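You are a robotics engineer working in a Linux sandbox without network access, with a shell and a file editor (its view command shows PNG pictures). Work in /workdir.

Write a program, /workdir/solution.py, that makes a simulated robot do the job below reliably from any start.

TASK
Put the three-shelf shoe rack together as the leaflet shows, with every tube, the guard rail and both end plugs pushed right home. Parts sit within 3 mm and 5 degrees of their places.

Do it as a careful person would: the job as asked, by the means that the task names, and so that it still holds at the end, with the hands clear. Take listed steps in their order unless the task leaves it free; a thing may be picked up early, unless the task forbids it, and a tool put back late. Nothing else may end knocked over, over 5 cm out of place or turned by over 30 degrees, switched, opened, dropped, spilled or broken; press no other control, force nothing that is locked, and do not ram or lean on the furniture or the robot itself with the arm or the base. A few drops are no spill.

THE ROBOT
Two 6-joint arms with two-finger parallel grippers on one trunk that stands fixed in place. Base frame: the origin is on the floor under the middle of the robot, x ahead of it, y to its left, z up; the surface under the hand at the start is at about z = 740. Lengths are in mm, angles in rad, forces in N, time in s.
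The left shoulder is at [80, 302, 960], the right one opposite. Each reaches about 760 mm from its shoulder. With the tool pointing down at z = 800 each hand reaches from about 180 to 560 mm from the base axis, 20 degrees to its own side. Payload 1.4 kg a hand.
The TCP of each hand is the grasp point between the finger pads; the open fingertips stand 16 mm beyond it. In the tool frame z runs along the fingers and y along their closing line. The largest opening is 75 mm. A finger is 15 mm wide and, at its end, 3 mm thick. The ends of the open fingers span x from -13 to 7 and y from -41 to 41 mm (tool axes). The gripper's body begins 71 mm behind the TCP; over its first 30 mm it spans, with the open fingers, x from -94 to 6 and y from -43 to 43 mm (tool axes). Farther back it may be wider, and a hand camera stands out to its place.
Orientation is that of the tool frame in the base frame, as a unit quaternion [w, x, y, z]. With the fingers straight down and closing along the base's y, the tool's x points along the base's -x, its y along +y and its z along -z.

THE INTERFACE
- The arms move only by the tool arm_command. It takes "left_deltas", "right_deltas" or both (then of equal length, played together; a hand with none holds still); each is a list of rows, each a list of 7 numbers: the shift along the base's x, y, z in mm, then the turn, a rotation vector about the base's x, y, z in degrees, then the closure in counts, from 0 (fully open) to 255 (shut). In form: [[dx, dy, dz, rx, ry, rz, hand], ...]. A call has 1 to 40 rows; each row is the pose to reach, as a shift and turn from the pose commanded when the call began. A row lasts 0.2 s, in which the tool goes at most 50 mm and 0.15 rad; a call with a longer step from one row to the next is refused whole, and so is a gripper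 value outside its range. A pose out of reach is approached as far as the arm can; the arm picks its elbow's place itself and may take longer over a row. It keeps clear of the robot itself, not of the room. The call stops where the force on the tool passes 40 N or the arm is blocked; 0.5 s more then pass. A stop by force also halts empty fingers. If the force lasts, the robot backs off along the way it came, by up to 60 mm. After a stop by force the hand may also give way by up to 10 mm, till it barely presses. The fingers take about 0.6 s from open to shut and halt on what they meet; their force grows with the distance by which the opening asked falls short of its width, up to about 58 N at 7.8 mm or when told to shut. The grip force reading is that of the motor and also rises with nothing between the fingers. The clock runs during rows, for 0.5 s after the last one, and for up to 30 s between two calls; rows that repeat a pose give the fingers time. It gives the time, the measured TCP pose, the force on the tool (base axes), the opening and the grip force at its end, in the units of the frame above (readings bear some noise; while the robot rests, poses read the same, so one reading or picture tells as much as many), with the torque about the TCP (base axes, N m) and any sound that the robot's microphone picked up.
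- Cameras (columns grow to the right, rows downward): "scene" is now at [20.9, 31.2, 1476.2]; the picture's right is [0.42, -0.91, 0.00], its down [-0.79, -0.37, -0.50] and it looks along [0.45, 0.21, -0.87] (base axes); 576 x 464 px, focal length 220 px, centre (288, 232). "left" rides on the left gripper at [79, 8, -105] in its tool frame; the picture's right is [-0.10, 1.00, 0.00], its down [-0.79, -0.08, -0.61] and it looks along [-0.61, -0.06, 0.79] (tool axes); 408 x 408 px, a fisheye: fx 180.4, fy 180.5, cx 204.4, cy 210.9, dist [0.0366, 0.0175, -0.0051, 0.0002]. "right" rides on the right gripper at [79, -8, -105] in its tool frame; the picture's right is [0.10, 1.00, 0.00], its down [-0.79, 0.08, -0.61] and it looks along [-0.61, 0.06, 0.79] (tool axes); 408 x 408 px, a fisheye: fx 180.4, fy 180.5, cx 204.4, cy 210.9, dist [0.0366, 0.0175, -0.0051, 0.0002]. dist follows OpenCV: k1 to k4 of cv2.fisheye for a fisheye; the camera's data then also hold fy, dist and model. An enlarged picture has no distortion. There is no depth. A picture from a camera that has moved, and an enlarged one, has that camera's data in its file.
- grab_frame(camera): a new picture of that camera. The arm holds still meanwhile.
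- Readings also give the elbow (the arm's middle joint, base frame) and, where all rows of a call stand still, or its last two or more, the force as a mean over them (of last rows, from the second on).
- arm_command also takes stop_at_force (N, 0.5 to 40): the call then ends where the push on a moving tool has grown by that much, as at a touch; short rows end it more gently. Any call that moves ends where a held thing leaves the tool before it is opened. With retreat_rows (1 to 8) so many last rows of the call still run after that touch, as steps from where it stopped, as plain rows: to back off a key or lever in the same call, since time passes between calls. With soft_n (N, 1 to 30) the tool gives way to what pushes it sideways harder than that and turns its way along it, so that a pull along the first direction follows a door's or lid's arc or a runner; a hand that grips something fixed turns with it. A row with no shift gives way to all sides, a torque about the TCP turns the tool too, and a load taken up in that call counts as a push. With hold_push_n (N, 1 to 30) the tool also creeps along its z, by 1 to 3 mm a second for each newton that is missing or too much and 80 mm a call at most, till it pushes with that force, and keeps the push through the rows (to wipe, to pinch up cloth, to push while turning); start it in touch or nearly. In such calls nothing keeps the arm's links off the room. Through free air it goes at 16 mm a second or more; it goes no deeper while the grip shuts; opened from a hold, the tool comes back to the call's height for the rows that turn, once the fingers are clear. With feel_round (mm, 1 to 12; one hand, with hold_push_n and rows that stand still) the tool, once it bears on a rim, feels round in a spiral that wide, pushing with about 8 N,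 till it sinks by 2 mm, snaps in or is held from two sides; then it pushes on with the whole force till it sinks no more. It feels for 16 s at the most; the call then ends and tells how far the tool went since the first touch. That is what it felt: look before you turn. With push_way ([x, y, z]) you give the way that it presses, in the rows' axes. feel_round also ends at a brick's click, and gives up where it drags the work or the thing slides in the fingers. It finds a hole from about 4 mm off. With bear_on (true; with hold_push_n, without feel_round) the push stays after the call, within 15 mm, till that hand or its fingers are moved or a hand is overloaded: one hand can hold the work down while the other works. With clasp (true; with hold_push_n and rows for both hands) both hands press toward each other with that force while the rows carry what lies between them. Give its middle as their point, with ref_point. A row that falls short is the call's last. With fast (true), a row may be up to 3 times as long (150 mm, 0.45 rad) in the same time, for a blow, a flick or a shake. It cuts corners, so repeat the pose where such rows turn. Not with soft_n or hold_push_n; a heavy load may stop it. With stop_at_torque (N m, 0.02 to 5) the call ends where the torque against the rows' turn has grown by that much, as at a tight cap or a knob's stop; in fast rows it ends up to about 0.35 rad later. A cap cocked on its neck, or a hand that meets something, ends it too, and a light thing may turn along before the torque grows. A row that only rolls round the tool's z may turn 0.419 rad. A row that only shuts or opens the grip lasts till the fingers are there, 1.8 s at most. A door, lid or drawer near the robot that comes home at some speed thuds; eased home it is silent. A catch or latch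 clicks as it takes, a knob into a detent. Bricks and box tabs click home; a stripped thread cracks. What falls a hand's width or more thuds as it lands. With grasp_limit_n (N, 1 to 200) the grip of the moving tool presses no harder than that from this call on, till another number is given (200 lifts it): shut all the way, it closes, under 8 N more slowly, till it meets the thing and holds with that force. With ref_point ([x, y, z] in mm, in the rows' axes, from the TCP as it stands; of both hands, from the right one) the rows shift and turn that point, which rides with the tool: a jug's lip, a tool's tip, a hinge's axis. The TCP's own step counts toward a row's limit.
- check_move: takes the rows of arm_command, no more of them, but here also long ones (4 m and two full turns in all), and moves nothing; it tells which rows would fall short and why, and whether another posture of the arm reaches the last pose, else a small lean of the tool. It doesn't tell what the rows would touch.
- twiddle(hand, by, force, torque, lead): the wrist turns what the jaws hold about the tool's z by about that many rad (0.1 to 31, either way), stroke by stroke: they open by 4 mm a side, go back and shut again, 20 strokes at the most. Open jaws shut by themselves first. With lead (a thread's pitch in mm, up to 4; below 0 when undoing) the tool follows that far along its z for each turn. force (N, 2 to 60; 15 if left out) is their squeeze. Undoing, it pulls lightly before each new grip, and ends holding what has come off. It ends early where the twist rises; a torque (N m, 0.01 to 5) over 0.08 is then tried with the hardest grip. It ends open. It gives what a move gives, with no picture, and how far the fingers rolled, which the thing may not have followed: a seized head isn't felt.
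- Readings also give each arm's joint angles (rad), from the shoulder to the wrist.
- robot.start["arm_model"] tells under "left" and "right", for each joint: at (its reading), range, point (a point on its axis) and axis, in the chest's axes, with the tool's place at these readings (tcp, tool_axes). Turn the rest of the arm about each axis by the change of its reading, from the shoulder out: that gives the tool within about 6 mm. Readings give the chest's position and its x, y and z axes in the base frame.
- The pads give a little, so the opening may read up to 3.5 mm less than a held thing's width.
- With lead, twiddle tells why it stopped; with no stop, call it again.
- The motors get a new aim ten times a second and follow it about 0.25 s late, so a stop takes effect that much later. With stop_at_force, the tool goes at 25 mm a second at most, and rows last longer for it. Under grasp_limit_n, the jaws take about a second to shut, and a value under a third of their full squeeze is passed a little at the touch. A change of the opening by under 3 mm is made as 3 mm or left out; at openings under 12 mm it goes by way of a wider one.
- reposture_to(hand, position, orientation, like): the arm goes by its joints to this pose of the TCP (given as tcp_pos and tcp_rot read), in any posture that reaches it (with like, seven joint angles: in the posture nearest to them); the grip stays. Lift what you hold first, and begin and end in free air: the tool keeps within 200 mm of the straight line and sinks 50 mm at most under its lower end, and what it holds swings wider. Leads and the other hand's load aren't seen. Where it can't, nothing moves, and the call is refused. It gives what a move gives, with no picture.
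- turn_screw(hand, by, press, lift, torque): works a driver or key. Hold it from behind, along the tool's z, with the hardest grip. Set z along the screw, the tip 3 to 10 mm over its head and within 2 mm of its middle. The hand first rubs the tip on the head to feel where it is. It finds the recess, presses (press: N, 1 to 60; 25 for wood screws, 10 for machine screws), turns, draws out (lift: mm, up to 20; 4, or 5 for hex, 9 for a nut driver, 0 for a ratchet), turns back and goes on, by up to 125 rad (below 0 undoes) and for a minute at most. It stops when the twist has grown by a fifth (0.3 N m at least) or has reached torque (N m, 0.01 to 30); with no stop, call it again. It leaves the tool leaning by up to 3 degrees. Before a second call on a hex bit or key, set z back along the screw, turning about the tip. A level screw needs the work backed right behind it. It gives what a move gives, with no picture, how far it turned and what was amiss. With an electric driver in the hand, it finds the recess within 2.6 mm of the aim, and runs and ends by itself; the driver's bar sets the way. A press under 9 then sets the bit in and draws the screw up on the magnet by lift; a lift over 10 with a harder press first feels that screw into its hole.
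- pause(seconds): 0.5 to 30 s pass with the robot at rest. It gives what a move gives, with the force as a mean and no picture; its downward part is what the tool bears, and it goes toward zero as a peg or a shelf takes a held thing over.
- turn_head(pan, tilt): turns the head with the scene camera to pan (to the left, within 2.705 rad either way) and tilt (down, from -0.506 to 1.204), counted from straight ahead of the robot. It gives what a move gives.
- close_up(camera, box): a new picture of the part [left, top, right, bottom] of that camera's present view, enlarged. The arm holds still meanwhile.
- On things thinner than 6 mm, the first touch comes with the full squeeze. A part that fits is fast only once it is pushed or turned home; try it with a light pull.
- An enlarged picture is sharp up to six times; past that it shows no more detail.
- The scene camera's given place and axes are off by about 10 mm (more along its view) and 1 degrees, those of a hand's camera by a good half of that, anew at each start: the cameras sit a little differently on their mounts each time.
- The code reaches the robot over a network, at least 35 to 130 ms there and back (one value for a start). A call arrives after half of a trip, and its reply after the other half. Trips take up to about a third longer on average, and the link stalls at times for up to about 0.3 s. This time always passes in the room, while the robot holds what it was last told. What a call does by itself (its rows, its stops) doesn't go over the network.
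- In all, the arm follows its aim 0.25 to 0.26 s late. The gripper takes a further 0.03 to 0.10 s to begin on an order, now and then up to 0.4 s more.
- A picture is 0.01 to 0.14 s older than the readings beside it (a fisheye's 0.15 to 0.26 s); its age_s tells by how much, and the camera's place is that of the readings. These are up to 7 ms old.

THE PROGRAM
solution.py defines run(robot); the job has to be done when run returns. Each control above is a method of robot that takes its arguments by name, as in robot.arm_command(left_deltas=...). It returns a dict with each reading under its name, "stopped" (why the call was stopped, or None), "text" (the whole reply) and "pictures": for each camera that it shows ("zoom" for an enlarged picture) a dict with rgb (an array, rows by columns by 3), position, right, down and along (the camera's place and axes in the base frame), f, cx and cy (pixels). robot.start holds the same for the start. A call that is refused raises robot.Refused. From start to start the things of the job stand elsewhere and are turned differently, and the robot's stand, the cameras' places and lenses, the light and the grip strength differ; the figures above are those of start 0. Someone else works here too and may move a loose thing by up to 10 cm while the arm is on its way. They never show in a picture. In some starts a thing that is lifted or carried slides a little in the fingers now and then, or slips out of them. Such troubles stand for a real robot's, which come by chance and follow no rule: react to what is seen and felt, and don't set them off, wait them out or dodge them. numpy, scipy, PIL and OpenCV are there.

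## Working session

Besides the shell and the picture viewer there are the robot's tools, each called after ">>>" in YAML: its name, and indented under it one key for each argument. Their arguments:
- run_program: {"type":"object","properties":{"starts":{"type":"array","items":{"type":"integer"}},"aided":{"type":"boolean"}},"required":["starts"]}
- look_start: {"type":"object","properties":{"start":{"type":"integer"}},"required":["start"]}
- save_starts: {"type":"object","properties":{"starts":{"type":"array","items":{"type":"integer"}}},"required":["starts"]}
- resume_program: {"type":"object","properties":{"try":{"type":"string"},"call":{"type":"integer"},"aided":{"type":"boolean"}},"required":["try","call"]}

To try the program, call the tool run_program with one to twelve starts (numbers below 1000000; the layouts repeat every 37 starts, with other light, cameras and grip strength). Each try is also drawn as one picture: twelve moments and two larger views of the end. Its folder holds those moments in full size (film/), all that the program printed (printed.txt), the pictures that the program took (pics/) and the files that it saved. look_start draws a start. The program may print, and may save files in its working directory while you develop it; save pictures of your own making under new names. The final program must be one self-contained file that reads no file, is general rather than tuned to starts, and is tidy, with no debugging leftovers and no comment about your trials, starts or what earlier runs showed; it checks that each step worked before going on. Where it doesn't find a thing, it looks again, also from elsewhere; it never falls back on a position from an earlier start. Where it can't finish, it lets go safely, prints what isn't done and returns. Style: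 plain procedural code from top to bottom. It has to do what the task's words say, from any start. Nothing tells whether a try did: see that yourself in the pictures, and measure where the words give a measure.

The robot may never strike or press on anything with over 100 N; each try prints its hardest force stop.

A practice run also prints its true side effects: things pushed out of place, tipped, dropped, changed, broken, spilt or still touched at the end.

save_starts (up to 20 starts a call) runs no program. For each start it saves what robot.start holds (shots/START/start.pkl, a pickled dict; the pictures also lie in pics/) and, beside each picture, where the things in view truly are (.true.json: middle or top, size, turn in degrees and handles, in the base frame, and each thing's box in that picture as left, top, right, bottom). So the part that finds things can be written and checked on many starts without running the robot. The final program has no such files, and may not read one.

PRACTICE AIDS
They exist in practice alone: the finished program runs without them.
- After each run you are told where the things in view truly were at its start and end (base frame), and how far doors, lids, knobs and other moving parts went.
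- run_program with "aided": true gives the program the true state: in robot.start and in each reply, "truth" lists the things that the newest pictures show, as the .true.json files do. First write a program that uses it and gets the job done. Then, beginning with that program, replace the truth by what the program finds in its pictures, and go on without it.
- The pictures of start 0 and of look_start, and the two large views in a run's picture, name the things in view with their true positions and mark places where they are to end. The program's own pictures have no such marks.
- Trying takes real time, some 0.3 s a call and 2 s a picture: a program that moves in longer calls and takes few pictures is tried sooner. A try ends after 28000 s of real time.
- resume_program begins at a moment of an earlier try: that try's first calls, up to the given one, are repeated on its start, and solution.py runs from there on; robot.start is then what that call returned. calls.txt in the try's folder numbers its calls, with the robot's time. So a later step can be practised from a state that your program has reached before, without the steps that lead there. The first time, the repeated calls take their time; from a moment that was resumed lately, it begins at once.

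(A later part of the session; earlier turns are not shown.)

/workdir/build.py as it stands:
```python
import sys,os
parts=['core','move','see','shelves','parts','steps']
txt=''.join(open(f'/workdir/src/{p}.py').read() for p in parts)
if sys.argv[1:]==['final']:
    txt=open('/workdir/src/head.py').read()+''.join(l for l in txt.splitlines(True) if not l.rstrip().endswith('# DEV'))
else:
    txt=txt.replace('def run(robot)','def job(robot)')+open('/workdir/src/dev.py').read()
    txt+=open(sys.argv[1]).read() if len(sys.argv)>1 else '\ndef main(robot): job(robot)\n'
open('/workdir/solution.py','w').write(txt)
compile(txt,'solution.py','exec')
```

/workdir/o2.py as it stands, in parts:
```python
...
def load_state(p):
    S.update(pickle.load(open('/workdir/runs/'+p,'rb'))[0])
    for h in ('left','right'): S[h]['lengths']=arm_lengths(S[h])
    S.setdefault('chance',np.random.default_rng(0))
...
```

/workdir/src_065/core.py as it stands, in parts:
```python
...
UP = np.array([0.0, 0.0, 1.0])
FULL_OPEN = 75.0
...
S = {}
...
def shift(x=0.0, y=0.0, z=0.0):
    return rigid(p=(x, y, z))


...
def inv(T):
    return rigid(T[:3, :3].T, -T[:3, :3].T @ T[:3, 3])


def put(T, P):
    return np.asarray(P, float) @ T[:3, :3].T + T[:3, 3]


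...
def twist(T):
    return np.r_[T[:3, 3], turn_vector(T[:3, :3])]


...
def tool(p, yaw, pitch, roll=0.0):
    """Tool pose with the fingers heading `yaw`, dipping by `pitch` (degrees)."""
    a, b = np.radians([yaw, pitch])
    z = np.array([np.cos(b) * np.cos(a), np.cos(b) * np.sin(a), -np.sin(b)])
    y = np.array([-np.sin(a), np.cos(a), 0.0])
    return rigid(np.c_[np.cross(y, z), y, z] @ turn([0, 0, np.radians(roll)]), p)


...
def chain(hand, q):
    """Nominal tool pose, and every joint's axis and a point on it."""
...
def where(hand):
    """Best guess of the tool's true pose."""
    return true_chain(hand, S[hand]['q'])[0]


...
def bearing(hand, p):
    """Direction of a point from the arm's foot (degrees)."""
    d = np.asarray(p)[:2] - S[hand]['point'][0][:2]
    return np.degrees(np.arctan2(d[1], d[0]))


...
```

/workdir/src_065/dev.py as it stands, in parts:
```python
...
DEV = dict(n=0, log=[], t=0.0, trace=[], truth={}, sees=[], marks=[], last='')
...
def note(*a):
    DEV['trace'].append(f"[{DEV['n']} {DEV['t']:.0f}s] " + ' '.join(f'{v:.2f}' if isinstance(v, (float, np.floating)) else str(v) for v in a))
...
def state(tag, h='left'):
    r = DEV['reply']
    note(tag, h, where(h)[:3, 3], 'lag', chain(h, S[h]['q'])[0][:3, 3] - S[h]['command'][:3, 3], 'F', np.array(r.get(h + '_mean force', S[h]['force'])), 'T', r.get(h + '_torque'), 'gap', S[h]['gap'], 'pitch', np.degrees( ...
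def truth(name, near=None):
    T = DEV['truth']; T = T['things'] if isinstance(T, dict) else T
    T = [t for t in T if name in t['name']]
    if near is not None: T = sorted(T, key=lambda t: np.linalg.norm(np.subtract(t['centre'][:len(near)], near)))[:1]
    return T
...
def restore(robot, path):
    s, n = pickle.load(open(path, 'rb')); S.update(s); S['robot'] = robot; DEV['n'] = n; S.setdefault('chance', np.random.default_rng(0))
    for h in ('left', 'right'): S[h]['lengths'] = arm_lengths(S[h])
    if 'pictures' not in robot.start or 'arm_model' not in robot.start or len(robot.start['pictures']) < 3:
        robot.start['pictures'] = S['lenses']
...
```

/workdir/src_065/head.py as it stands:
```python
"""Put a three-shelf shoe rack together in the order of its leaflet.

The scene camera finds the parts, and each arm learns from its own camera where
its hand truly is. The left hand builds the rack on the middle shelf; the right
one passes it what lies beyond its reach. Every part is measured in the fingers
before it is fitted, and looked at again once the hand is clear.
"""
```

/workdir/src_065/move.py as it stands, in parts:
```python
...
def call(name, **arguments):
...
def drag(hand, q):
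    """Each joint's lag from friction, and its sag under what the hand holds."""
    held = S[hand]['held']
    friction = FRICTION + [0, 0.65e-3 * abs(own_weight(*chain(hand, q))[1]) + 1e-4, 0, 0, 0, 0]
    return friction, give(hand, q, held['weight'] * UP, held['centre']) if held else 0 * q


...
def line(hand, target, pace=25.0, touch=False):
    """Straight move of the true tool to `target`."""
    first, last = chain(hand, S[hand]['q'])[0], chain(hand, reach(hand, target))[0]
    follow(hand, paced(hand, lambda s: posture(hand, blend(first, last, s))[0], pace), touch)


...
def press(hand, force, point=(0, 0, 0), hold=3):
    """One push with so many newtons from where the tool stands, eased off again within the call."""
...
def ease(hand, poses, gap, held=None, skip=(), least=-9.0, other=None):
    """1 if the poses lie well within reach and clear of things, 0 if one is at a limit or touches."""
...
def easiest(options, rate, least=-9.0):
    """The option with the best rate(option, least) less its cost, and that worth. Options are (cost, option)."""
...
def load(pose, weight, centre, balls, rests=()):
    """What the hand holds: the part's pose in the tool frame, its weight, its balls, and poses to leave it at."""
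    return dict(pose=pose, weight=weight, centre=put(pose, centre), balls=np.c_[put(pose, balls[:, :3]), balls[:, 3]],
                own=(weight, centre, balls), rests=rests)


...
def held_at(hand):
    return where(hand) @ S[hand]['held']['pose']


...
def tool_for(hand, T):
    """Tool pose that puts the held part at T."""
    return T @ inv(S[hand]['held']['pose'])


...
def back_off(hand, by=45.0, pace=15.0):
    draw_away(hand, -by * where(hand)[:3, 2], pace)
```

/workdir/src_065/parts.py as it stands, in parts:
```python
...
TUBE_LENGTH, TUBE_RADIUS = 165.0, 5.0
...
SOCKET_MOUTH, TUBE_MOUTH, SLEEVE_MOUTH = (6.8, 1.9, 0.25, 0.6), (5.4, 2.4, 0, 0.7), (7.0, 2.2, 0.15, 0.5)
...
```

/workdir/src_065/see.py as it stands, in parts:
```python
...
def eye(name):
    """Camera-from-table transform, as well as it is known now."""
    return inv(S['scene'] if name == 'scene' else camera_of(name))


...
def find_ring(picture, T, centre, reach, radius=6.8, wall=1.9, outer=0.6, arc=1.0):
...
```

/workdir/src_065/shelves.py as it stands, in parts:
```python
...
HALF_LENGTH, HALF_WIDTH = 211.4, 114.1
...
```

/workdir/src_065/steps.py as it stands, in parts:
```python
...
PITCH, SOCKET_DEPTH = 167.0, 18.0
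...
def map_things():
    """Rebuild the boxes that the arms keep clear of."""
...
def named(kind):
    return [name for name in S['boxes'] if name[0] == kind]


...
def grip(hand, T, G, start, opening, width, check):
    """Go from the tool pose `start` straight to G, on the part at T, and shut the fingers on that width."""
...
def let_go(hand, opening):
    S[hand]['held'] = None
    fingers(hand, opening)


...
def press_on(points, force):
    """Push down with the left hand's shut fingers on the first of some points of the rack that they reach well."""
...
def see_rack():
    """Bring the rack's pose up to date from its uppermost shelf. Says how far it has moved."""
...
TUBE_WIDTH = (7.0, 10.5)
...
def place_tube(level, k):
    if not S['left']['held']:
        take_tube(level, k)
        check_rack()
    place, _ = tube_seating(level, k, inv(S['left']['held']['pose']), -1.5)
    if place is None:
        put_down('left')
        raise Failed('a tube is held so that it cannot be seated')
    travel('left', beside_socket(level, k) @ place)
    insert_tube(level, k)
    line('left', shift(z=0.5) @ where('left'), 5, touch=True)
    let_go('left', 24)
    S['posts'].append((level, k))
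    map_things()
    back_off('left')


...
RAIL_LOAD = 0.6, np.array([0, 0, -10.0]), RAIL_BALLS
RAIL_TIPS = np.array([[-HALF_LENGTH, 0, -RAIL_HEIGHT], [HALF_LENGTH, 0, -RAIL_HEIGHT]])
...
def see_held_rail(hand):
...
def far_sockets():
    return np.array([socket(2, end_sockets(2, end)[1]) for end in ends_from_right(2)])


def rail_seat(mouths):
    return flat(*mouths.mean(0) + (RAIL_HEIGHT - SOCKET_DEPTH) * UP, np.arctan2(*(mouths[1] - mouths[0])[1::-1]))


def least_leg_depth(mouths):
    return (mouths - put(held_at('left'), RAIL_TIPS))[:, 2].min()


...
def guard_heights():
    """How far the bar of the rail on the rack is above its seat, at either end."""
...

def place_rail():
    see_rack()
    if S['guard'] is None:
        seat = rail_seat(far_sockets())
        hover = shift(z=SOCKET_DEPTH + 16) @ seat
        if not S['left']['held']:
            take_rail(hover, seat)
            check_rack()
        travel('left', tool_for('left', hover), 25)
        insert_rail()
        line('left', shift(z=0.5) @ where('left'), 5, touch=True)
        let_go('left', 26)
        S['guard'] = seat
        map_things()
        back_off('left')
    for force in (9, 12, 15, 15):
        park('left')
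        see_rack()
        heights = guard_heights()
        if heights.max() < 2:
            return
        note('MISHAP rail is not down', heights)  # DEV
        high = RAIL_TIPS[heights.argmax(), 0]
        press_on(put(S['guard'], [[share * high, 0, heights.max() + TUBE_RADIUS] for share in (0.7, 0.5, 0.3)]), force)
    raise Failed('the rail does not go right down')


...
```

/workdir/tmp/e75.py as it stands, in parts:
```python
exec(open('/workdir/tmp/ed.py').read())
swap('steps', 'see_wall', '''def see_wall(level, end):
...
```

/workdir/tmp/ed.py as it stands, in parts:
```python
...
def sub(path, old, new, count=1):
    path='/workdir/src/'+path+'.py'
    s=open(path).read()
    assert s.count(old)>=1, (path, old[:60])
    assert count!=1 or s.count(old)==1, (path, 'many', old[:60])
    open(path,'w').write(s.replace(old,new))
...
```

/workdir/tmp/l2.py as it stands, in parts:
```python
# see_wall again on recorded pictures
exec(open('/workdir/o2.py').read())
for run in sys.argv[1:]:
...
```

```bash
cd /workdir && cat o2.py | head -60; grep -n "RAIL_HEIGHT\|SOCKET_DEPTH\|HALF_LENGTH" src/head.py src/core.py src/parts.py src/shelves.py | head; grep -n "def tool" -A12 src/core.py; grep -n "def see_sides" -A48 src/*.py | cut -d- -f3- | cut -c1-150
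```

```text
# offline access to the program's functions
import sys,os,pickle
src=''.join(open(f'/workdir/src/{p}.py').read() for p in ['core','move','see','shelves','parts','steps'] if os.path.exists(f'/workdir/src/{p}.py'))
exec(src.replace('def run(robot)','def job(robot)')); exec(open('/workdir/src/dev.py').read())
from PIL import Image
def load_state(p):
    S.update(pickle.load(open('/workdir/runs/'+p,'rb'))[0])
    for h in ('left','right'): S[h]['lengths']=arm_lengths(S[h])
    S.setdefault('chance',np.random.default_rng(0))
def tile(ims,cols,out='/workdir/tmp/a.png'):
    h=max(i.shape[0] for i in ims);w=max(i.shape[1] for i in ims)
    M=np.zeros((h*((len(ims)+cols-1)//cols),w*cols,3),np.uint8)
    for k,i in enumerate(ims):
        if i.ndim==2: i=np.dstack([i]*3)
        M[k//cols*h:k//cols*h+i.shape[0],k%cols*w:k%cols*w+i.shape[1]]=np.clip(i,0,255)
    Image.fromarray(M).save(out)
import json,glob
def pics(run):
    """pictures of a run, in order, with call number n, C (camera-from-table), tool poses"""
    log=pickle.load(open(f'/workdir/runs/{run}/log.pkl','rb'))
    es=[e for e in log if 'pic' in e]
    fs=sorted(glob.glob(f'/workdir/runs/{run}/pics/*.png'),key=lambda f:int(os.path.basename(f).split('_')[0]))
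    fs=[f for f in fs if not os.path.basename(f).startswith('000')]
    fs=fs[len(fs)-len(es):]
    out=[]
    for e,f in zip(es,fs):
        p=dict(e['pic']);p['rgb']=np.array(Image.open(f).convert('RGB'));p['n']=e['n'];p['C']=p['from']=e.get('C');p['tool']=e.get('tool');p['file']=f;p['truth']=e.get('truth');out.append(p)
    return out
def load_log(run): return pickle.load(open(f'/workdir/runs/{run}/log.pkl','rb'))
def mark(p,P,im=None,col=(0,255,0),r=2,C=None):
    im=p['rgb'].copy() if im is None else im
    for u in pixels(p,put(p['C'] if C is None else C,np.reshape(P,(-1,3)))):
        if np.abs(u).max()<5000: cv2.circle(im,tuple(int(round(v*16-8)) for v in u),int(r*16),col,1,cv2.LINE_AA,4)
    return im
def outline(p,T,z0,z1,r,im,col=(0,255,0),C=None):
    C=p['C'] if C is None else C
    X=C@T;e=inv(X)[:3,3];side=unit(np.cross([0,0,1],e))
    for s in (-1,1): mark(p,put(T,np.linspace([0,0,z0],[0,0,z1],14)+s*r*side),im,col,0.5,C)
    a=np.linspace(0,6.28,16)
    for z in (z0,z1): mark(p,put(T,np.c_[r*np.cos(a),r*np.sin(a),a*0+z]),im,col,0.5,C)
    return im
def show(run,a,b,h='left'):
    load_state(run+'/end.pkl')
    for e in load_log(run):
        if a<=e['n']<=b and 'r' in e and h+'_deltas' in e['rows']:
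            c=e['cmd0'][h]; s=np.array(e['rows'][h+'_deltas']); C=rigid(turn(np.radians(s[3:6]))@c[:3,:3], c[:3,3]+s[:3])
            q=np.array(e['r'][h+'_joint angles'])[JOINTS]
            print(e['n'],true_chain(h,q)[0][:3,3].round(1),'lag',(e['r'][h+'_tcp_pos']-C[:3,3]).round(1),'F',e['r'][h+'_contact_force'],'dq',((posture(h,C)[0]-q)*1000).round(),'miss',e.get('miss',np.zeros(3))[:3].round(1),'gap',e['r'][h+'_finger_gap'],'q',q)
src/parts.py:244:RAIL_HEIGHT = 75.5
src/parts.py:261:    return (np.abs(put(inv(S['rack'][0]), point)[:2]) > [HALF_LENGTH + 15, HALF_WIDTH + 15]).any()
src/parts.py:294:            T = flat(x, (y0 + y1) / 2 - 13, BOARD_Z + RAIL_HEIGHT + 2, np.pi / 2)
src/shelves.py:6:HALF_LENGTH, HALF_WIDTH = 211.4, 114.1
src/shelves.py:7:SOCKETS = np.array([[a * HALF_LENGTH, b * HALF_WIDTH, 0.0] for a in (-1, 1) for b in (-1, 1)])
76:def tool(p, yaw, pitch, roll=0.0):
77-    """Tool pose with the fingers heading `yaw`, dipping by `pitch` (degrees)."""
78-    a, b = np.radians([yaw, pitch])
79-    z = np.array([np.cos(b) * np.cos(a), np.cos(b) * np.sin(a), -np.sin(b)])
80-    y = np.array([-np.sin(a), np.cos(a), 0.0])
81-    return rigid(np.c_[np.cross(y, z), y, z] @ turn([0, 0, np.radians(roll)]), p)
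82-
83-
84-def blend(A, B, s):
85-    R = turn(s * turn_vector(B[:3, :3] @ A[:3, :3].T)) @ A[:3, :3]
86-    return rigid(R, A[:3, 3] + s * (B[:3, 3] - A[:3, 3]))
87-
88-
src/parts.py:115:def see_sides(belief, picture, A, B, radius, skip=(), tolerance=0.3):
    points = np.linspace(A, B, 16)
    points = points[unhidden(picture, put(belief['T'], points), skip)] if picture else points[:0]
    if len(points) < 5:
        return False
    T, A, B = picture['from'] @ belief['T'], points[0], points[-1]
    side = unit(np.cross(B - A, A - inv(T)[:3, 3]))
    reach = 1.5 + 3 * np.sqrt(max(side @ point_doubt(belief, p) @ side for p in (A, B)))
    lever = np.cross((B - A) / 2, side)
    tilt = 0.7 + 3 * np.sqrt(lever @ belief['cov'][3:, 3:] @ lever)
    marks, score, miss = rod_sides(picture, T, A, B, radius, reach, tilt)
    DEV['last'] = '-'  # DEV
    used = score > 0.7 and take_marks(belief, marks, max(tolerance, miss))
    DEV['sees'].append(f"{picture['eye']} sides {score:.1f} s{DEV['last']}{'' if used else ' NO'}")  # DEV
    return used


def see_end(belief, picture, end, outward, radius, skip=(), plain=False):
    if not picture or not unhidden(picture, put(belief['T'], [end + 5 * np.asarray(outward)]), skip)[0]:
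        return False
    T = picture['from'] @ belief['T']
    view = unit(end - inv(T)[:3, 3])
    normal = (outward - view * (view @ outward)) / (1 - (view @ outward) ** 2)
    reach = 1.5 + 3 * np.sqrt(normal @ point_doubt(belief, end) @ normal)
    marks, score = rod_end(picture, T, end, outward, radius, reach, plain)
    DEV['last'] = '-'  # DEV
    used = score > 1.0 and take_marks(belief, marks)
    DEV['sees'].append(f"{picture['eye']} end {score:.1f} s{DEV['last']}{'' if used else ' NO'}")  # DEV
    return used


def see_mouth(belief, picture, centre, kind, skip=()):
    """Work a round opening that faces up the part's z into a belief."""
    if not picture or not unhidden(picture, put(belief['T'], [centre + 3 * UP]), skip)[0]:
        return False
    radius, wall, outer, least = kind
    T = picture['from'] @ belief['T']
    view = unit(centre - inv(T)[:3, 3])
    onto = (np.eye(3) - np.outer(view, UP) / view[2])[:2]
    reach = 2 + 3 * np.sqrt(np.linalg.eigvalsh(onto @ point_doubt(belief, centre) @ onto.T).max())
    seen, score = find_ring(picture, T, centre, min(reach, 40), radius, wall, outer)
    marks = [(picture, np.array(centre, float), pixels(picture, put(T, seen)), normal * put(T, seen)[2] / picture['f'])
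             for normal in np.eye(2)]
    DEV['last'] = '-'  # DEV
    used = score > least and take_marks(belief, marks)
    DEV['sees'].append(f"{picture['eye']} mouth {score:.2f} s{DEV['last']}{'' if used else ' NO'}")  # DEV
    return used
```

```bash
cd /workdir && cat src/dev.py; cat > tmp/k1.py <<'E'
exec(open('/workdir/o2.py').read())
load_state('067_start419/guard_rail.pkl')
print(S['guard'][:3,3], far_sockets())
skip = [*named('rack'), *named('post'), *named('wall'), 'rail']
print(list(S['boxes']))
for hi in (-1,1):
  for share in (0.7,0.5,0.3,0.0):
    p=put(S['guard'],[share*hi*HALF_LENGTH,0,11+TUBE_RADIUS])
    for roll in (0,90,-90,180):
        out=[]
        for pitch in (0,5,10,20,30,40):
            best=-9
            for yaw in (-32,-16,0,16,32):
                G=tool(p,bearing('left',p)+yaw,pitch,roll)@shift(0,0,-10)
                best=max(best,ease('left',[G,shift(z=20)@G],0,skip=['rail']))
            out.append(round(best,2))
        print(hi,share,roll,out)
E
python3 tmp/k1.py
```

```text
# ---------------------------------------------------------------- DEV
import pickle, time, traceback, copy as _copy
np.set_printoptions(precision=2, suppress=True, linewidth=200)
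DEV = dict(n=0, log=[], t=0.0, trace=[], truth={}, sees=[], marks=[], last='')
PLAIN = ('t', '_tcp_pos', '_tcp_rot', '_contact_force', '_torque', '_finger_gap', '_grip_force', '_joint angles', '_elbow', 'chest position', 'chest axes', 'head pan, tilt', 'truth')
def note(*a):
    DEV['trace'].append(f"[{DEV['n']} {DEV['t']:.0f}s] " + ' '.join(f'{v:.2f}' if isinstance(v, (float, np.floating)) else str(v) for v in a))
def record(name, arguments, reply):
    DEV['n'] += 1; DEV['t'] = reply.get('t', DEV['t']); DEV['reply'] = reply
    e = dict(n=DEV['n'], name=name, args={k: v for k, v in arguments.items() if 'deltas' not in k})
    if reply.get('pictures'):
        p = list(reply['pictures'].values())[0]
        e['pic'] = {k: v for k, v in p.items() if k != 'rgb'}; e['pic']['eye'] = arguments.get('camera')
        try: e['C'] = eye(arguments['camera']); e['tool'] = {h: where(h) for h in ('left', 'right')}
        except Exception: pass
    if reply.get('truth'):
        e['truth'] = reply['truth']; DEV['truth'] = reply['truth']
    if 'left_tcp_pos' in reply:
        e['rows'] = {k: v[-1] for k, v in arguments.items() if 'deltas' in k}; e['cmd0'] = {h: S[h]['command'] for h in ('left', 'right') if h in S}
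        e['r'] = {k: v for k, v in reply.items() if k not in ('pictures', 'text', 'truth')}
        ex = [l for l in reply['text'].split('\n') if l.split(':')[0].replace('left', '').replace('right', '') not in PLAIN and 'joints allow' not in l and 'mean force' not in l and 'stops so far' not in l]
        if ex or reply['stopped']: note('  !', name, reply['stopped'], ex)
    DEV['log'].append(e)
def state(tag, h='left'):
    r = DEV['reply']
    note(tag, h, where(h)[:3, 3], 'lag', chain(h, S[h]['q'])[0][:3, 3] - S[h]['command'][:3, 3], 'F', np.array(r.get(h + '_mean force', S[h]['force'])), 'T', r.get(h + '_torque'), 'gap', S[h]['gap'], 'pitch', np.degrees(np.arcsin(-where(h)[2, 2])))
def truth(name, near=None):
    T = DEV['truth']; T = T['things'] if isinstance(T, dict) else T
    T = [t for t in T if name in t['name']]
    if near is not None: T = sorted(T, key=lambda t: np.linalg.norm(np.subtract(t['centre'][:len(near)], near)))[:1]
    return T
def tr(name, near):
    for t in truth(name, near): note('   TRUE', t['name'], t['centre'], 'yaw', t['yaw'], 'tilt', t['tilt'], t['foot_top_z'])
def dump(tag='state'):
    pickle.dump(({k: v for k, v in S.items() if k != 'robot'}, DEV['n']), open(tag + '.pkl', 'wb'))
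def restore(robot, path):
    s, n = pickle.load(open(path, 'rb')); S.update(s); S['robot'] = robot; DEV['n'] = n; S.setdefault('chance', np.random.default_rng(0))
    for h in ('left', 'right'): S[h]['lengths'] = arm_lengths(S[h])
    if 'pictures' not in robot.start or 'arm_model' not in robot.start or len(robot.start['pictures']) < 3:
        robot.start['pictures'] = S['lenses']
def finish():
    open('trace.txt', 'w').write('\n'.join(DEV['trace']) + '\n'); pickle.dump(DEV['log'], open('log.pkl', 'wb'))
    try: dump('end')
    except Exception: pass
def run(robot):
    DEV['truth'] = robot.start.get('truth') or {}
    try: main(robot)
    except Exception:
        note(traceback.format_exc()); print(traceback.format_exc()[-600:])
    finally: finish()
def true_frame():
    """table-from-true, from the three shelves"""
    A = np.array([T[:2, 3] for T in S['rack'] + S['loose']]); B = np.array([truth('shelf', a)[0]['centre'][:2] for a in A])
    a, b = (A - A.mean(0)) @ [1, 1j], (B - B.mean(0)) @ [1, 1j]
    R = turn([0, 0, np.angle((a * b.conj()).sum())])
    S['true'] = rigid(R, np.r_[A.mean(0), 0] - R @ np.r_[B.mean(0), 0])
    note('true frame', twist(S['true']), put(S['true'], np.c_[B, B[:, 0] * 0])[:, :2] - A)
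def true_at(name, near):
    near = put(inv(S['true']), np.r_[near, 0][:3])[:len(near)]
    t = (truth(name, near) + [dict(name='none', centre=[0, 0, 0], yaw=0, tilt=0, foot_top_z=0)])[0]
    return put(S['true'], t['centre']), t
def trt(name, near):
    p, t = true_at(name, near); note('   TRUE', t['name'], p, 'yaw', t['yaw'] + np.degrees(yaw_of(S['true'])), 'tilt', t['tilt'], t['foot_top_z'])
def knobs():
    return eval(open('/workdir/tmp/knobs.txt').read())
def told(tag, belief, T, *points):
    points = points or [np.zeros(3)]
    note(tag, '|'.join(DEV['sees']), 'turn', np.degrees(twist(inv(T) @ belief['T'])[3:]), *[f"moved {put(belief['T'], p) - put(T, p)} sd {np.sqrt(np.diag(point_doubt(belief, p))).round(1)}" for p in points])
    DEV['sees'] = []
    if DEV['log']: DEV['log'][-1].setdefault('told', []).append((tag, belief['T'], T))
def held_truth(name, centre):
    if DEV['truth'] and 'true' in S:
        T = held_at('left'); p, t = true_at(name, put(T, centre))
        note('   TRUE held', name, p - put(T, centre), 'tilt', t['tilt'], 'believed', np.degrees(np.arccos(min(1, T[2, 2]))))
def check(tag):
    if DEV['truth'] and tag == 'ready': true_frame()
    dump(tag); note('CHECK', tag, 'at call', DEV['n'], 'real', round(time.time() - DEV['t0']))
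def go_on(robot, path, first):
    restore(robot, path)
    steps = [('base_shelf', bring_base_near), ('lower_tubes', place_tubes, 0), ('lower_panels', place_panels, 0), ('middle_shelf', place_shelf, 1),
             ('upper_tubes', place_tubes, 1), ('upper_panels', place_panels, 1), ('top_shelf', place_shelf, 2), ('guard_rail', place_rail), ('end_plugs', place_plugs)]
    for s in steps[first] if isinstance(first, slice) else steps[first:]:
        carry_out(*s[1:]); check(s[0])
DEV['t0'] = time.time()
[ 720.98  295.58 1169.49] [[ 716.38   85.24 1111.99]
 [ 721.1   508.02 1111.99]]
['table', 'pole', 'room', 'beyond', 'right of the work', 'board', ('rack', 0), ('rack', 1), ('rack', 2), 'rail', ('post', 0, 3), ('post', 0, 2), ('post', 0, 1), ('post', 0, 0), ('post', 1, 3), ('post', 1, 2), ('post', 1, 1), ('post', 1, 0), ('wall', 0, 1), ('wall', 0, -1), ('wall', 1, 1), ('wall', 1, -1)]
-1 0.7 0 [np.float64(-1.57), np.float64(-0.96), np.float64(-2.09), np.float64(-5.71), -9, -9]
-1 0.7 90 [1.0, 1.0, np.float64(0.92), np.float64(-1.96), np.float64(-5.52), -9]
-1 0.7 -90 [1.0, 1.0, np.float64(0.92), np.float64(-1.96), np.float64(-5.5), -9]
-1 0.7 180 [np.float64(-8.61), np.float64(-7.96), np.float64(-7.31), np.float64(-6.13), np.float64(-5.41), np.float64(-6.7)]
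-1 0.5 0 [np.float64(-1.57), np.float64(-0.96), np.float64(-1.57), np.float64(-5.16), -9, -9]
-1 0.5 90 [1.0, 1.0, 1.0, np.float64(-1.44), np.float64(-4.97), -9]
-1 0.5 -90 [1.0, 1.0, 1.0, np.float64(-1.43), np.float64(-4.95), np.float64(-8.98)]
-1 0.5 180 [np.float64(-8.62), np.float64(-7.96), np.float64(-7.31), np.float64(-6.12), np.float64(-5.16), np.float64(-6.69)]
-1 0.3 0 [np.float64(-1.57), np.float64(-0.96), np.float64(-1.22), np.float64(-4.8), np.float64(-8.92), -9]
-1 0.3 90 [1.0, 1.0, 1.0, np.float64(-1.09), np.float64(-4.61), np.float64(-8.62)]
-1 0.3 -90 [1.0, 1.0, 1.0, np.float64(-1.09), np.float64(-4.59), np.float64(-8.6)]
-1 0.3 180 [np.float64(-8.63), np.float64(-7.97), np.float64(-7.32), np.float64(-6.12), np.float64(-5.15), np.float64(-6.68)]
-1 0.0 0 [np.float64(-1.57), np.float64(-0.96), np.float64(-1.03), np.float64(-4.6), np.float64(-8.72), -9]
-1 0.0 90 [1.0, 1.0, 1.0, np.float64(-0.91), np.float64(-4.41), np.float64(-8.42)]
-1 0.0 -90 [1.0, 1.0, 1.0, np.float64(-0.9), np.float64(-4.4), np.float64(-8.39)]
-1 0.0 180 [np.float64(-8.64), np.float64(-7.98), np.float64(-7.33), np.float64(-6.12), np.float64(-5.14), np.float64(-6.68)]
1 0.7 0 [np.float64(-1.56), np.float64(-0.96), np.float64(-2.16), np.float64(-5.78), -9, -9]
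1 0.7 90 [1.0, 1.0, np.float64(0.86), np.float64(-2.03), np.float64(-5.59), -9]
1 0.7 -90 [1.0, 1.0, np.float64(0.87), np.float64(-2.02), np.float64(-5.56), -9]
1 0.7 180 [np.float64(-8.68), np.float64(-8.02), np.float64(-7.37), np.float64(-6.17), np.float64(-5.48), np.float64(-6.71)]
1 0.5 0 [np.float64(-1.56), np.float64(-0.95), np.float64(-1.61), np.float64(-5.21), -9, -9]
1 0.5 90 [1.0, 1.0, 1.0, np.float64(-1.49), np.float64(-5.02), -9]
1 0.5 -90 [1.0, 1.0, 1.0, np.float64(-1.47), np.float64(-5.0), -9]
1 0.5 180 [np.float64(-8.67), np.float64(-8.01), np.float64(-7.35), np.float64(-6.15), np.float64(-5.17), np.float64(-6.7)]
1 0.3 0 [np.float64(-1.56), np.float64(-0.96), np.float64(-1.25), np.float64(-4.83), np.float64(-8.95), -9]
1 0.3 90 [1.0, 1.0, 1.0, np.float64(-1.12), np.float64(-4.64), np.float64(-8.65)]
1 0.3 -90 [1.0, 1.0, 1.0, np.float64(-1.11), np.float64(-4.62), np.float64(-8.63)]
1 0.3 180 [np.float64(-8.66), np.float64(-8.0), np.float64(-7.34), np.float64(-6.13), np.float64(-5.15), np.float64(-6.69)]
1 0.0 0 [np.float64(-1.57), np.float64(-0.96), np.float64(-1.03), np.float64(-4.6), np.float64(-8.72), -9]
1 0.0 90 [1.0, 1.0, 1.0, np.float64(-0.91), np.float64(-4.41), np.float64(-8.42)]
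1 0.0 -90 [1.0, 1.0, 1.0, np.float64(-0.9), np.float64(-4.4), np.float64(-8.39)]
1 0.0 180 [np.float64(-8.64), np.float64(-7.98), np.float64(-7.33), np.float64(-6.12), np.float64(-5.14), np.float64(-6.68)]
```

```bash
cd /workdir && grep -n "def read_arm" -A14 src/core.py; sed -n 348,366p src/steps.py; grep -n "def held_belief" -A14 src/*.py | cut -c1-170; sed -n 300,332p src/steps.py; tail -62 src/steps.py; cat runs/066_start419/printed.txt
```

```text
161:def read_arm(hand, reply):
162-    arm = S[hand]
163-    q = np.array(reply[hand + '_joint angles'])[JOINTS]
164-    T, axes, points = chain(hand, q)
165-    J = jacobian(T, axes, points)[:3]
166-    q = q + J.T @ np.linalg.solve(J @ J.T + 400 ** 2 * np.eye(3), reply[hand + '_tcp_pos'] - T[:3, 3])
167-    if arm['q'] is not None:
168-        step = q - arm['q']
169-        step *= np.abs(step) > 0.0008
170-        arm['way'] = np.clip(arm['way'] + step / 0.0015, -1, 1)
171-        keep = np.ones(36)
172-        keep[PASSING] = np.exp(-np.abs(step).max() / 0.25)
173-        arm['x'] *= keep
174-        arm['cov'] *= np.outer(keep, keep)
175-        arm['cov'][PASSING, PASSING] += np.diag((1 - keep[PASSING] ** 2 + 0.01) * PASSING_SIZE ** 2)


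def see_rack():
    """Bring the rack's pose up to date from its uppermost shelf. Says how far it has moved."""
    old = S['rack'][-1]
    new = find_shelf_near(old)
    S['rack'] = [new @ inv(old) @ T for T in S['rack']]
    map_things()
    return np.linalg.norm(put(new, SOCKETS) - put(old, SOCKETS), axis=1).max()


def check_rack():
    """Make sure that the rack has stayed in its place while the left hand fetched a part."""
    before = where('left')
    if see_rack() > 8:
        raise Failed('the rack has been moved')
    come_back('left', before)


src/parts.py:191:def held_belief(hand, mm, degrees):
src/parts.py-192-    """Belief about the held part, which may have shifted and turned in the fingers by so much (tool axes)."""
src/parts.py-193-    return dict(T=held_at(hand), cov=carried(spread(mm, degrees), S[hand]['held']['pose']))
src/parts.py-194-
src/parts.py-195-
src/parts.py-196-def add_arm_doubt(belief, hand):
src/parts.py-197-    """Widen a belief that rests on a hand's camera by how well that camera's place is known."""
src/parts.py-198-    H = camera_slopes(hand)
src/parts.py-199-    belief['cov'] = belief['cov'] + carried(3 * H @ S[hand]['cov'] @ H.T, eye(hand) @ belief['T'])
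src/parts.py-200-
src/parts.py-201-
src/parts.py-202-def sight_mouth(hand, picture, point, kind):
src/parts.py-203-    """Let the arm learn from an opening whose place is known."""
src/parts.py-204-    seen, score = find_ring(picture, picture['from'], point, 7, *kind[:3]) if picture else (point, 0)
src/parts.py-205-    DEV['sees'].append(f"sight {score:.2f} {seen - point}")  # DEV


def hand_over(meeting, taking, approach, opening, width, see, rest):
    """Pass what the right hand holds to the left one, which comes from `approach` and grips at `taking` on it."""
    travel('right', tool_for('right', meeting), 22)
    fingers('left', opening, 2)
    for _ in range(3):
        see('right')
        T = held_at('right')
        travel('left', T @ approach)
        settle('left', T @ approach, within=(1.2, 2))
        line('left', T @ taking, 8, touch=True)
        settle('left', T @ taking, within=(1.0, 1.2), tries=2)
        note('taking', DEV['e'])  # DEV
        if width[0] < fingers('left', 0) < width[1]:
            rests = [flat(*S['spare'][:2, 3], TABLE_Z, yaw) @ rest for yaw in np.radians(range(0, 360, 15))]
            take_up('left', T, S['right']['held']['own'], rests)
            let_go('right', opening)
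            back_off('right', 40, 12)
            return park('right')
        fingers('left', opening)
        line('left', T @ approach, 12)
        park('left')
    raise Failed('the left hand does not get hold of the part')


# ---------------------------------------------------------------- the base shelf

SHELF_BALLS = np.insert(grid(-201, 201, -103, 103, 33.5, -19).reshape(-1, 3), 3, 19, axis=1)
SHELF_LOAD = 1.6, np.array([0, 0, -15.0]), SHELF_BALLS
BAR_WIDTH = (10.0, 16.0)


def take_stock():
    """After a mishap, look anew where everything is."""
    clear_hands()
    see_rack()
    level = len(S['rack']) - 1
    find_loose_shelves()
    if level < 2:
        if len(S['posts']) < 4 * level + 4:
            count_posts(level)
        tubes, panels = S['tubes'], S['panels']
        look_at_board()
        follow_board(tubes, panels)
    elif S['guard'] is None and not in_hand(RAIL_LOAD):
        for T in search_board(find_rails, 1):
            S['rail'] = T
    map_things()


def carry_out(step, *arguments):
    """Work at a step of the leaflet, taking stock after every mishap."""
    for attempt in range(6):
        try:
            if attempt:
                take_stock()
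            return step(*arguments)
        except Exception as mishap:
            note('MISHAP', mishap if isinstance(mishap, Failed) else traceback.format_exc())  # DEV
            last = mishap
    raise last


def run(robot):
    S.update(robot=robot, lenses=robot.start['pictures'], boxes={}, chance=np.random.default_rng(0))
    for hand in ('left', 'right'):
        start_arm(hand)
    steps = [('the base shelf', bring_base_near),
             ('the lower tubes', place_tubes, 0),
             ('the lower panels', place_panels, 0),
             ('the middle shelf', place_shelf, 1),
             ('the upper tubes', place_tubes, 1),
             ('the upper panels', place_panels, 1),
             ('the top shelf', place_shelf, 2),
             ('the guard rail', place_rail),
             ('the end plugs', place_plugs)]
    try:
        get_ready()
        check('ready')  # DEV
        while steps:
            carry_out(*steps[0][1:])
            check(steps[0][0].split(' ', 1)[1].replace(' ', '_'))  # DEV
            del steps[0]
        print('The rack is put together.')
    except Exception as mishap:
        note('STOP', mishap if isinstance(mishap, Failed) else traceback.format_exc())  # DEV
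        print(f"Stopped, as {mishap}. Not done: {', '.join(step[0] for step in steps)}.")
    for hand in ('left', 'right'):
        try:
            if S[hand]['held']:
                put_down(hand)
            park(hand)
        except Exception as mishap:
            print(f'The {hand} hand stays where it is, as {mishap}.')
Stopped, as a place to press on is out of reach. Not done: the guard rail, the end plugs.
```

```bash
cd /workdir && cat > exp_r1.py <<'E'
def rail_truth(tag):
    call('close_up', camera='scene', box=[0, 0, 576, 464])
    for t in truth('rail')[:3]: note('   TRUE', tag, {k: v for k, v in t.items() if k not in ('box',)})
def main(robot):
    restore(robot, '/workdir/runs/067_start419/top_shelf.pkl')
    DEV['reply'] = robot.start
    call('pause', seconds=0.5)
    for h in ('left', 'right'):
        S[h]['command'] = chain(h, S[h]['q'])[0]
    S['left']['closure'] = 255
    S['right']['closure'] = int(round(255 * (1 - S['right']['gap'] / FULL_OPEN)))
    S['rail'] = None
    S['left']['held'] = load(inv(tool(np.zeros(3), -90, 10, 90)), *RAIL_LOAD, [np.eye(4)])
    S['left']['command'] = chain('left', S['left']['q'] + drag('left', S['left']['q'])[1])[0]
    state('start')
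    rail_truth('start')
    for t in truth('shelf'): note(t)
    see_rack()
    mouths = far_sockets()
    for mouth, picture in zip(mouths, see_held_rail('left')):
        if picture:
            seen, score = find_ring(picture, picture['from'], mouth, 5, *SOCKET_MOUTH[:3])
            note('  mouth', seen - mouth, score)
            mouth[:] = seen if score > SOCKET_MOUTH[3] else mouth
    seat = rail_seat(mouths)
    above = shift(z=SOCKET_DEPTH + 8) @ seat
    note('rail misses', (put(held_at('left'), RAIL_TIPS) - put(above, RAIL_TIPS)).ravel(), 'lean', np.degrees(twist(inv(seat) @ held_at('left'))[3:]), 'centre', put(held_at('left'), [0, 0, -35.5]), 'seat', put(seat, [0, 0, -35.5]))
    line('left', tool_for('left', shift(z=4) @ seat), 2.5, touch=True)
    note('rail half', (put(held_at('left'), RAIL_TIPS) - mouths).ravel()); state('half'); rail_truth('half')
    line('left', tool_for('left', shift(z=-8) @ seat), 4, touch=True)
    state('down'); rail_truth('down')
    for force in (5, 9):
        press('left', -force * UP, hold=2)
        note('rail down', (put(held_at('left'), RAIL_TIPS) - mouths).ravel()); state('pressed'); rail_truth('pressed')
        note(guard_heights())
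E
python3 build.py exp_r1.py
```

```text
(no output)
```

>>> resume_program:
  try: "066_start419"
  call: 543
  aided: true

```text
start 419: the program ran to its end; ended at 1039 s after 17 calls; force stops 0; side effects: rack rail is still touched; picture: runs/068_start419/film.png
truly, at the start (base frame, mm): printed rack shelf middle [664.0, 364.0, 759.0], turned -88.0 degrees; printed rack shelf middle [555.0, 771.0, 759.0], turned 2.0 degrees; printed rack shelf middle [536.0, -66.0, 759.0], turned -1.0 degrees; upright rack tube middle [411.0, 291.0, 833.0], turned -91.0 degrees; upright rack tube middle [410.0, 240.0, 833.0], turned -91.0 degrees; upright rack tube middle [409.0, 188.0, 833.0], turned -91.0 degrees; upright rack tube middle [408.0, 135.0, 833.0], turned -91.0 degrees; upright rack tube middle [467.0, 290.0, 833.0], turned -91.0 degrees; upright rack tube middle [466.0, 238.0, 833.0], turned -91.0 degrees; upright rack tube middle [465.0, 186.0, 833.0], turned -91.0 degrees; upright rack tube middle [464.0, 134.0, 833.0], turned -91.0 degrees; stiff rack panel middle [365.0, 463.0, 812.0], turned -91.0 degrees; stiff rack panel middle [402.0, 462.0, 812.0], turned -91.0 degrees; stiff rack panel middle [439.0, 461.0, 812.0], turned -91.0 degrees; stiff rack panel middle [476.0, 461.0, 812.0], turned -91.0 degrees; rack end plug middle [361.0, 258.0, 766.0], turned -91.0 degrees
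truly, at the end (base frame, mm): printed rack shelf middle [617.0, 299.0, 759.0], turned -91.0 degrees; printed rack shelf middle [616.0, 299.0, 926.0], turned -91.0 degrees; printed rack shelf middle [614.0, 299.0, 1093.0], turned -91.0 degrees; upright rack tube middle [728.0, 87.0, 842.0], turned -118.0 degrees; upright rack tube middle [733.0, 510.0, 842.0], turned -75.0 degrees; upright rack tube middle [499.0, 89.0, 1009.0], turned -98.0 degrees; upright rack tube middle [727.0, 87.0, 1009.0], turned -155.0 degrees; upright rack tube middle [503.0, 512.0, 1009.0], turned -75.0 degrees; upright rack tube middle [731.0, 510.0, 1009.0], turned -63.0 degrees; stiff rack panel middle [618.0, 511.0, 839.0], turned 179.0 degrees; stiff rack panel middle [617.0, 511.0, 1006.0], turned 179.0 degrees; stiff rack panel middle [613.0, 88.0, 1006.0], turned 179.0 degrees; stiff rack panel middle [614.0, 88.0, 839.0], turned 179.0 degrees; rack end plug middle [361.0, 258.0, 766.0], turned -91.0 degrees; rack end plug middle [359.0, 178.0, 766.0], turned -91.0 degrees; bent guard rail middle [728.0, 298.0, 1135.0], turned -91.0 degrees
```

```bash
cd /workdir && cut -c1-520 runs/068_start419/trace.txt
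```

```text
[492 1023s] start left [ 718.55  299.25 1196.5 ] lag [ 0.94 -0.17 -8.16] F [ 1.03 -0.39  0.2 ] T [0.04, 0.02, 0.02] gap 8.70 pitch 10.19
[493 1023s] {'name': 'printed rack shelf', 'centre': [617.0, 299.0, 759.0], 'size': [440.0, 244.0, 38.0], 'yaw': -91.0, 'tilt': 0, 'foot_top_z': [740.0, 778.0]}
[493 1023s] {'name': 'printed rack shelf', 'centre': [618.0, 300.0, 926.0], 'size': [440.0, 244.0, 38.0], 'yaw': -91.0, 'tilt': 0, 'foot_top_z': [907.0, 945.0]}
[493 1023s] {'name': 'printed rack shelf', 'centre': [617.0, 299.0, 1093.0], 'size': [440.0, 244.0, 38.0], 'yaw': -91.0, 'tilt': 0, 'foot_top_z': [1074.0, 1112.0]}
[494 1023s] see_shelf 36 [ 602.44  301.81 1111.99   -0.      0.    -90.34]
[496 1023s] held rail scene sides 2.5 s3|scene sides 2.2 s3|scene end 3.3 s0|scene sides 2.6 s1|scene sides 1.9 s2|scene end 3.5 s0 turn [ 0.14 -0.14  0.91] moved [ 2.47  1.08 -3.25] sd [0.3 2.4 1.1] moved [-4.22  1.2  -2.17] sd [0.3 0.5 0.3]
[496 1023s]   mouth [-1.08  0.37  0.  ] 0.78
[496 1023s]   mouth [-2.85 -1.4   0.  ] 0.75
[496 1023s] rail misses [ 1.29 -0.8  -0.65  4.4  -0.82 -2.75] lean [ 0.33  0.28 -0.42] centre [ 717.65  300.03 1158.29] seat [ 714.57  300.63 1133.99]
[497 1028s] rail half [ 1.12 -1.29 -4.43  3.17  0.48 -6.29]
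[497 1028s] half left [ 715.61  299.63 1184.84] lag [ 2.66  0.37 -3.79] F [ 4.15 -0.34  2.25] T [-0.04, 0.05, -0.06] gap 8.70 pitch 8.55
[499 1030s] down left [ 715.    300.14 1183.77] lag [1.58 0.97 7.12] F [ 3.   -0.27  1.93] T [-0.13, 0.01, 0.01] gap 8.70 pitch 6.66
[501 1034s] rail down [  2.92  -2.01  -5.33   4.24  -0.34 -14.71]
[501 1034s] pressed left [ 715.09  300.25 1180.12] lag [  1.22  -0.17 -11.93] F [-4.04  0.77 -2.61] T [-0.15, -0.07, -0.04] gap 8.70 pitch 7.10
[503 1034s] guard scene sides 2.6 s5 turn [0.01 1.49 0.01] moved [ 0.04  0.05 10.94] sd [0.1 0.6 0.4]
[504 1034s] guard scene sides 2.6 s4 turn [0.01 1.31 0.01] moved [ 0.01 -0.04  3.21] sd [0.1 0.6 0.4]
[504 1034s] [10.94  3.21]
[505 1039s] rail down [  2.34  -1.05 -19.3    4.21   0.71 -22.35]
[505 1039s] pressed left [ 717.17  300.07 1169.38] lag [  3.28   0.36 -18.9 ] F [-2.53  0.38 -2.48] T [0.19, -0.08, -0.01] gap 8.70 pitch 8.86
[507 1039s] guard scene sides 2.5 s2 turn [-0.    0.04  0.  ] moved [-0.    0.   -2.76] sd [0.1 0.6 0.4]
[508 1039s] guard scene sides 2.7 s1 turn [-0.    0.15  0.  ] moved [-0.01 -0.   -3.42] sd [0.1 0.6 0.4]
[508 1039s] [-2.76 -3.42]
```

```bash
cd /workdir && cat > tmp/e70.py <<'E'
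exec(open('/workdir/tmp/ed.py').read())
sub('steps', """            for force in (5, 9):
                press('left', -force * UP, hold=2)
                note('rail down', (put(held_at('left'), RAIL_TIPS) - mouths).ravel())  # DEV
                if least_leg_depth(mouths) > 13:
                    break
            return
""", """            for force in (5, 9, 13, 16):
                press('left', -force * UP, hold=2)
                note('rail down', (put(held_at('left'), RAIL_TIPS) - mouths).ravel())  # DEV
                if least_leg_depth(mouths) > 13:
                    break
            return
""")
sub('steps', """def place_rail():
""", """def leave_rail():
    line('left', shift(z=0.5) @ where('left'), 5, touch=True)
    let_go('left', 26)
    back_off('left')


def press_rail(heights, force):
    \"\"\"Grip the bar of the rail on the rack near its higher end and push it down.\"\"\"
    T, high = shift(z=heights.mean()) @ S['guard'], RAIL_TIPS[heights.argmax(), 0]
    options = [(abs(share - 0.5) + abs(pitch - 10) / 300, T @ tool([share * high, 0, 0], -90, pitch, 90))
               for share in (0.5, 0.25, 0) for pitch in (5, 10, 15)]
    G, _ = easiest(options, lambda G, least: ease('left', [G, G @ shift(z=-45)], 34, skip=['rail'], least=least))
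    note('press rail', G[:3, 3], _)  # DEV
    grip('left', T, G, G @ shift(z=-45), 34, TUBE_WIDTH, lambda: True)
    press('left', -force * UP, hold=2)
    leave_rail()


def place_rail():
""")
sub('steps', """        line('left', shift(z=0.5) @ where('left'), 5, touch=True)
        let_go('left', 26)
        S['guard'] = seat
        map_things()
        back_off('left')
""", """        S['guard'] = seat
        leave_rail()
        map_things()
""")
sub('steps', """        high = RAIL_TIPS[heights.argmax(), 0]
        press_on(put(S['guard'], [[share * high, 0, heights.max() + TUBE_RADIUS] for share in (0.7, 0.5, 0.3)]), force)
""", """        press_rail(heights, force)
""")
E
python3 tmp/e70.py; sed -n 11,42p src/steps.py; grep -n "press_on" src/*.py; grep -n "S\['guard'\]" src/*.py
```

```text
def map_room():
    S['boxes'] = {}
    block('table', (100, -900, 600), (1400, 1400, TABLE_Z))
    block('pole', (-60, -45, 0), (30, 45, 1600))
    block('room', (-400, -900, 0), (1400, WALL_Y, 1600))


def map_things():
    """Rebuild the boxes that the arms keep clear of."""
    map_room()
    x0, x1, y0 = S['work']
    block('beyond', (x1, -900, 0), (1400, 1400, 1500))
    block('right of the work', (x0, -900, 0), (1400, y0, 865))
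    x0, x1, y0, y1 = S['board']
    block('board', (x0 + 42, y0, 0), (x1, y1 - 6, BOARD_Z + 27))
    for kind in ('loose', 'rack'):
        for k, T in enumerate(S[kind]):
            box((kind, k), T @ shift(z=-19), (HALF_LENGTH + 8, HALF_WIDTH + 8, 19))
    for k, T in enumerate(S['tubes']):
        box(('tube', k), T @ shift(z=-TUBE_LENGTH / 2), (5, 5, TUBE_LENGTH / 2))
    for k, T in enumerate(S['panels']):
        box(('panel', k), T @ shift(z=-PANEL_HEIGHT / 2), (HALF_WIDTH + 8, 8, PANEL_HEIGHT / 2))
    for T in (S['rail'], S['guard']):
        if T is not None:
            box('rail', T @ shift(z=-35), (HALF_LENGTH + 15, 5, 40))
    for level, k in S['posts']:
        box(('post', level, k), post_top(level, k) @ shift(z=-TUBE_LENGTH / 2), (5, 5, TUBE_LENGTH / 2))
    for level, end in S['walls']:
        middle = S['rack'][level] @ shift(end * HALF_LENGTH, 0, PANEL_HEIGHT / 2)
        box(('wall', level, end), middle, (8, HALF_WIDTH + 8, PANEL_HEIGHT / 2))


src/steps.py:254:def press_on(points, force):
src/steps.py:1046:        press_on([put(T, SOCKETS[heights.argmax()])], 15)
src/steps.py:1422:        press_on([socket(2, k) + (PLUG_HEAD + height) * UP], force)
src/steps.py:33:    for T in (S['rail'], S['guard']):
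src/steps.py:1243:            S['guard'] = None
src/steps.py:1258:    T, high = shift(z=heights.mean()) @ S['guard'], RAIL_TIPS[heights.argmax(), 0]
src/steps.py:1270:    if S['guard'] is None:
src/steps.py:1278:        S['guard'] = seat
src/steps.py:1475:    elif S['guard'] is None and not in_hand(RAIL_LOAD):
```

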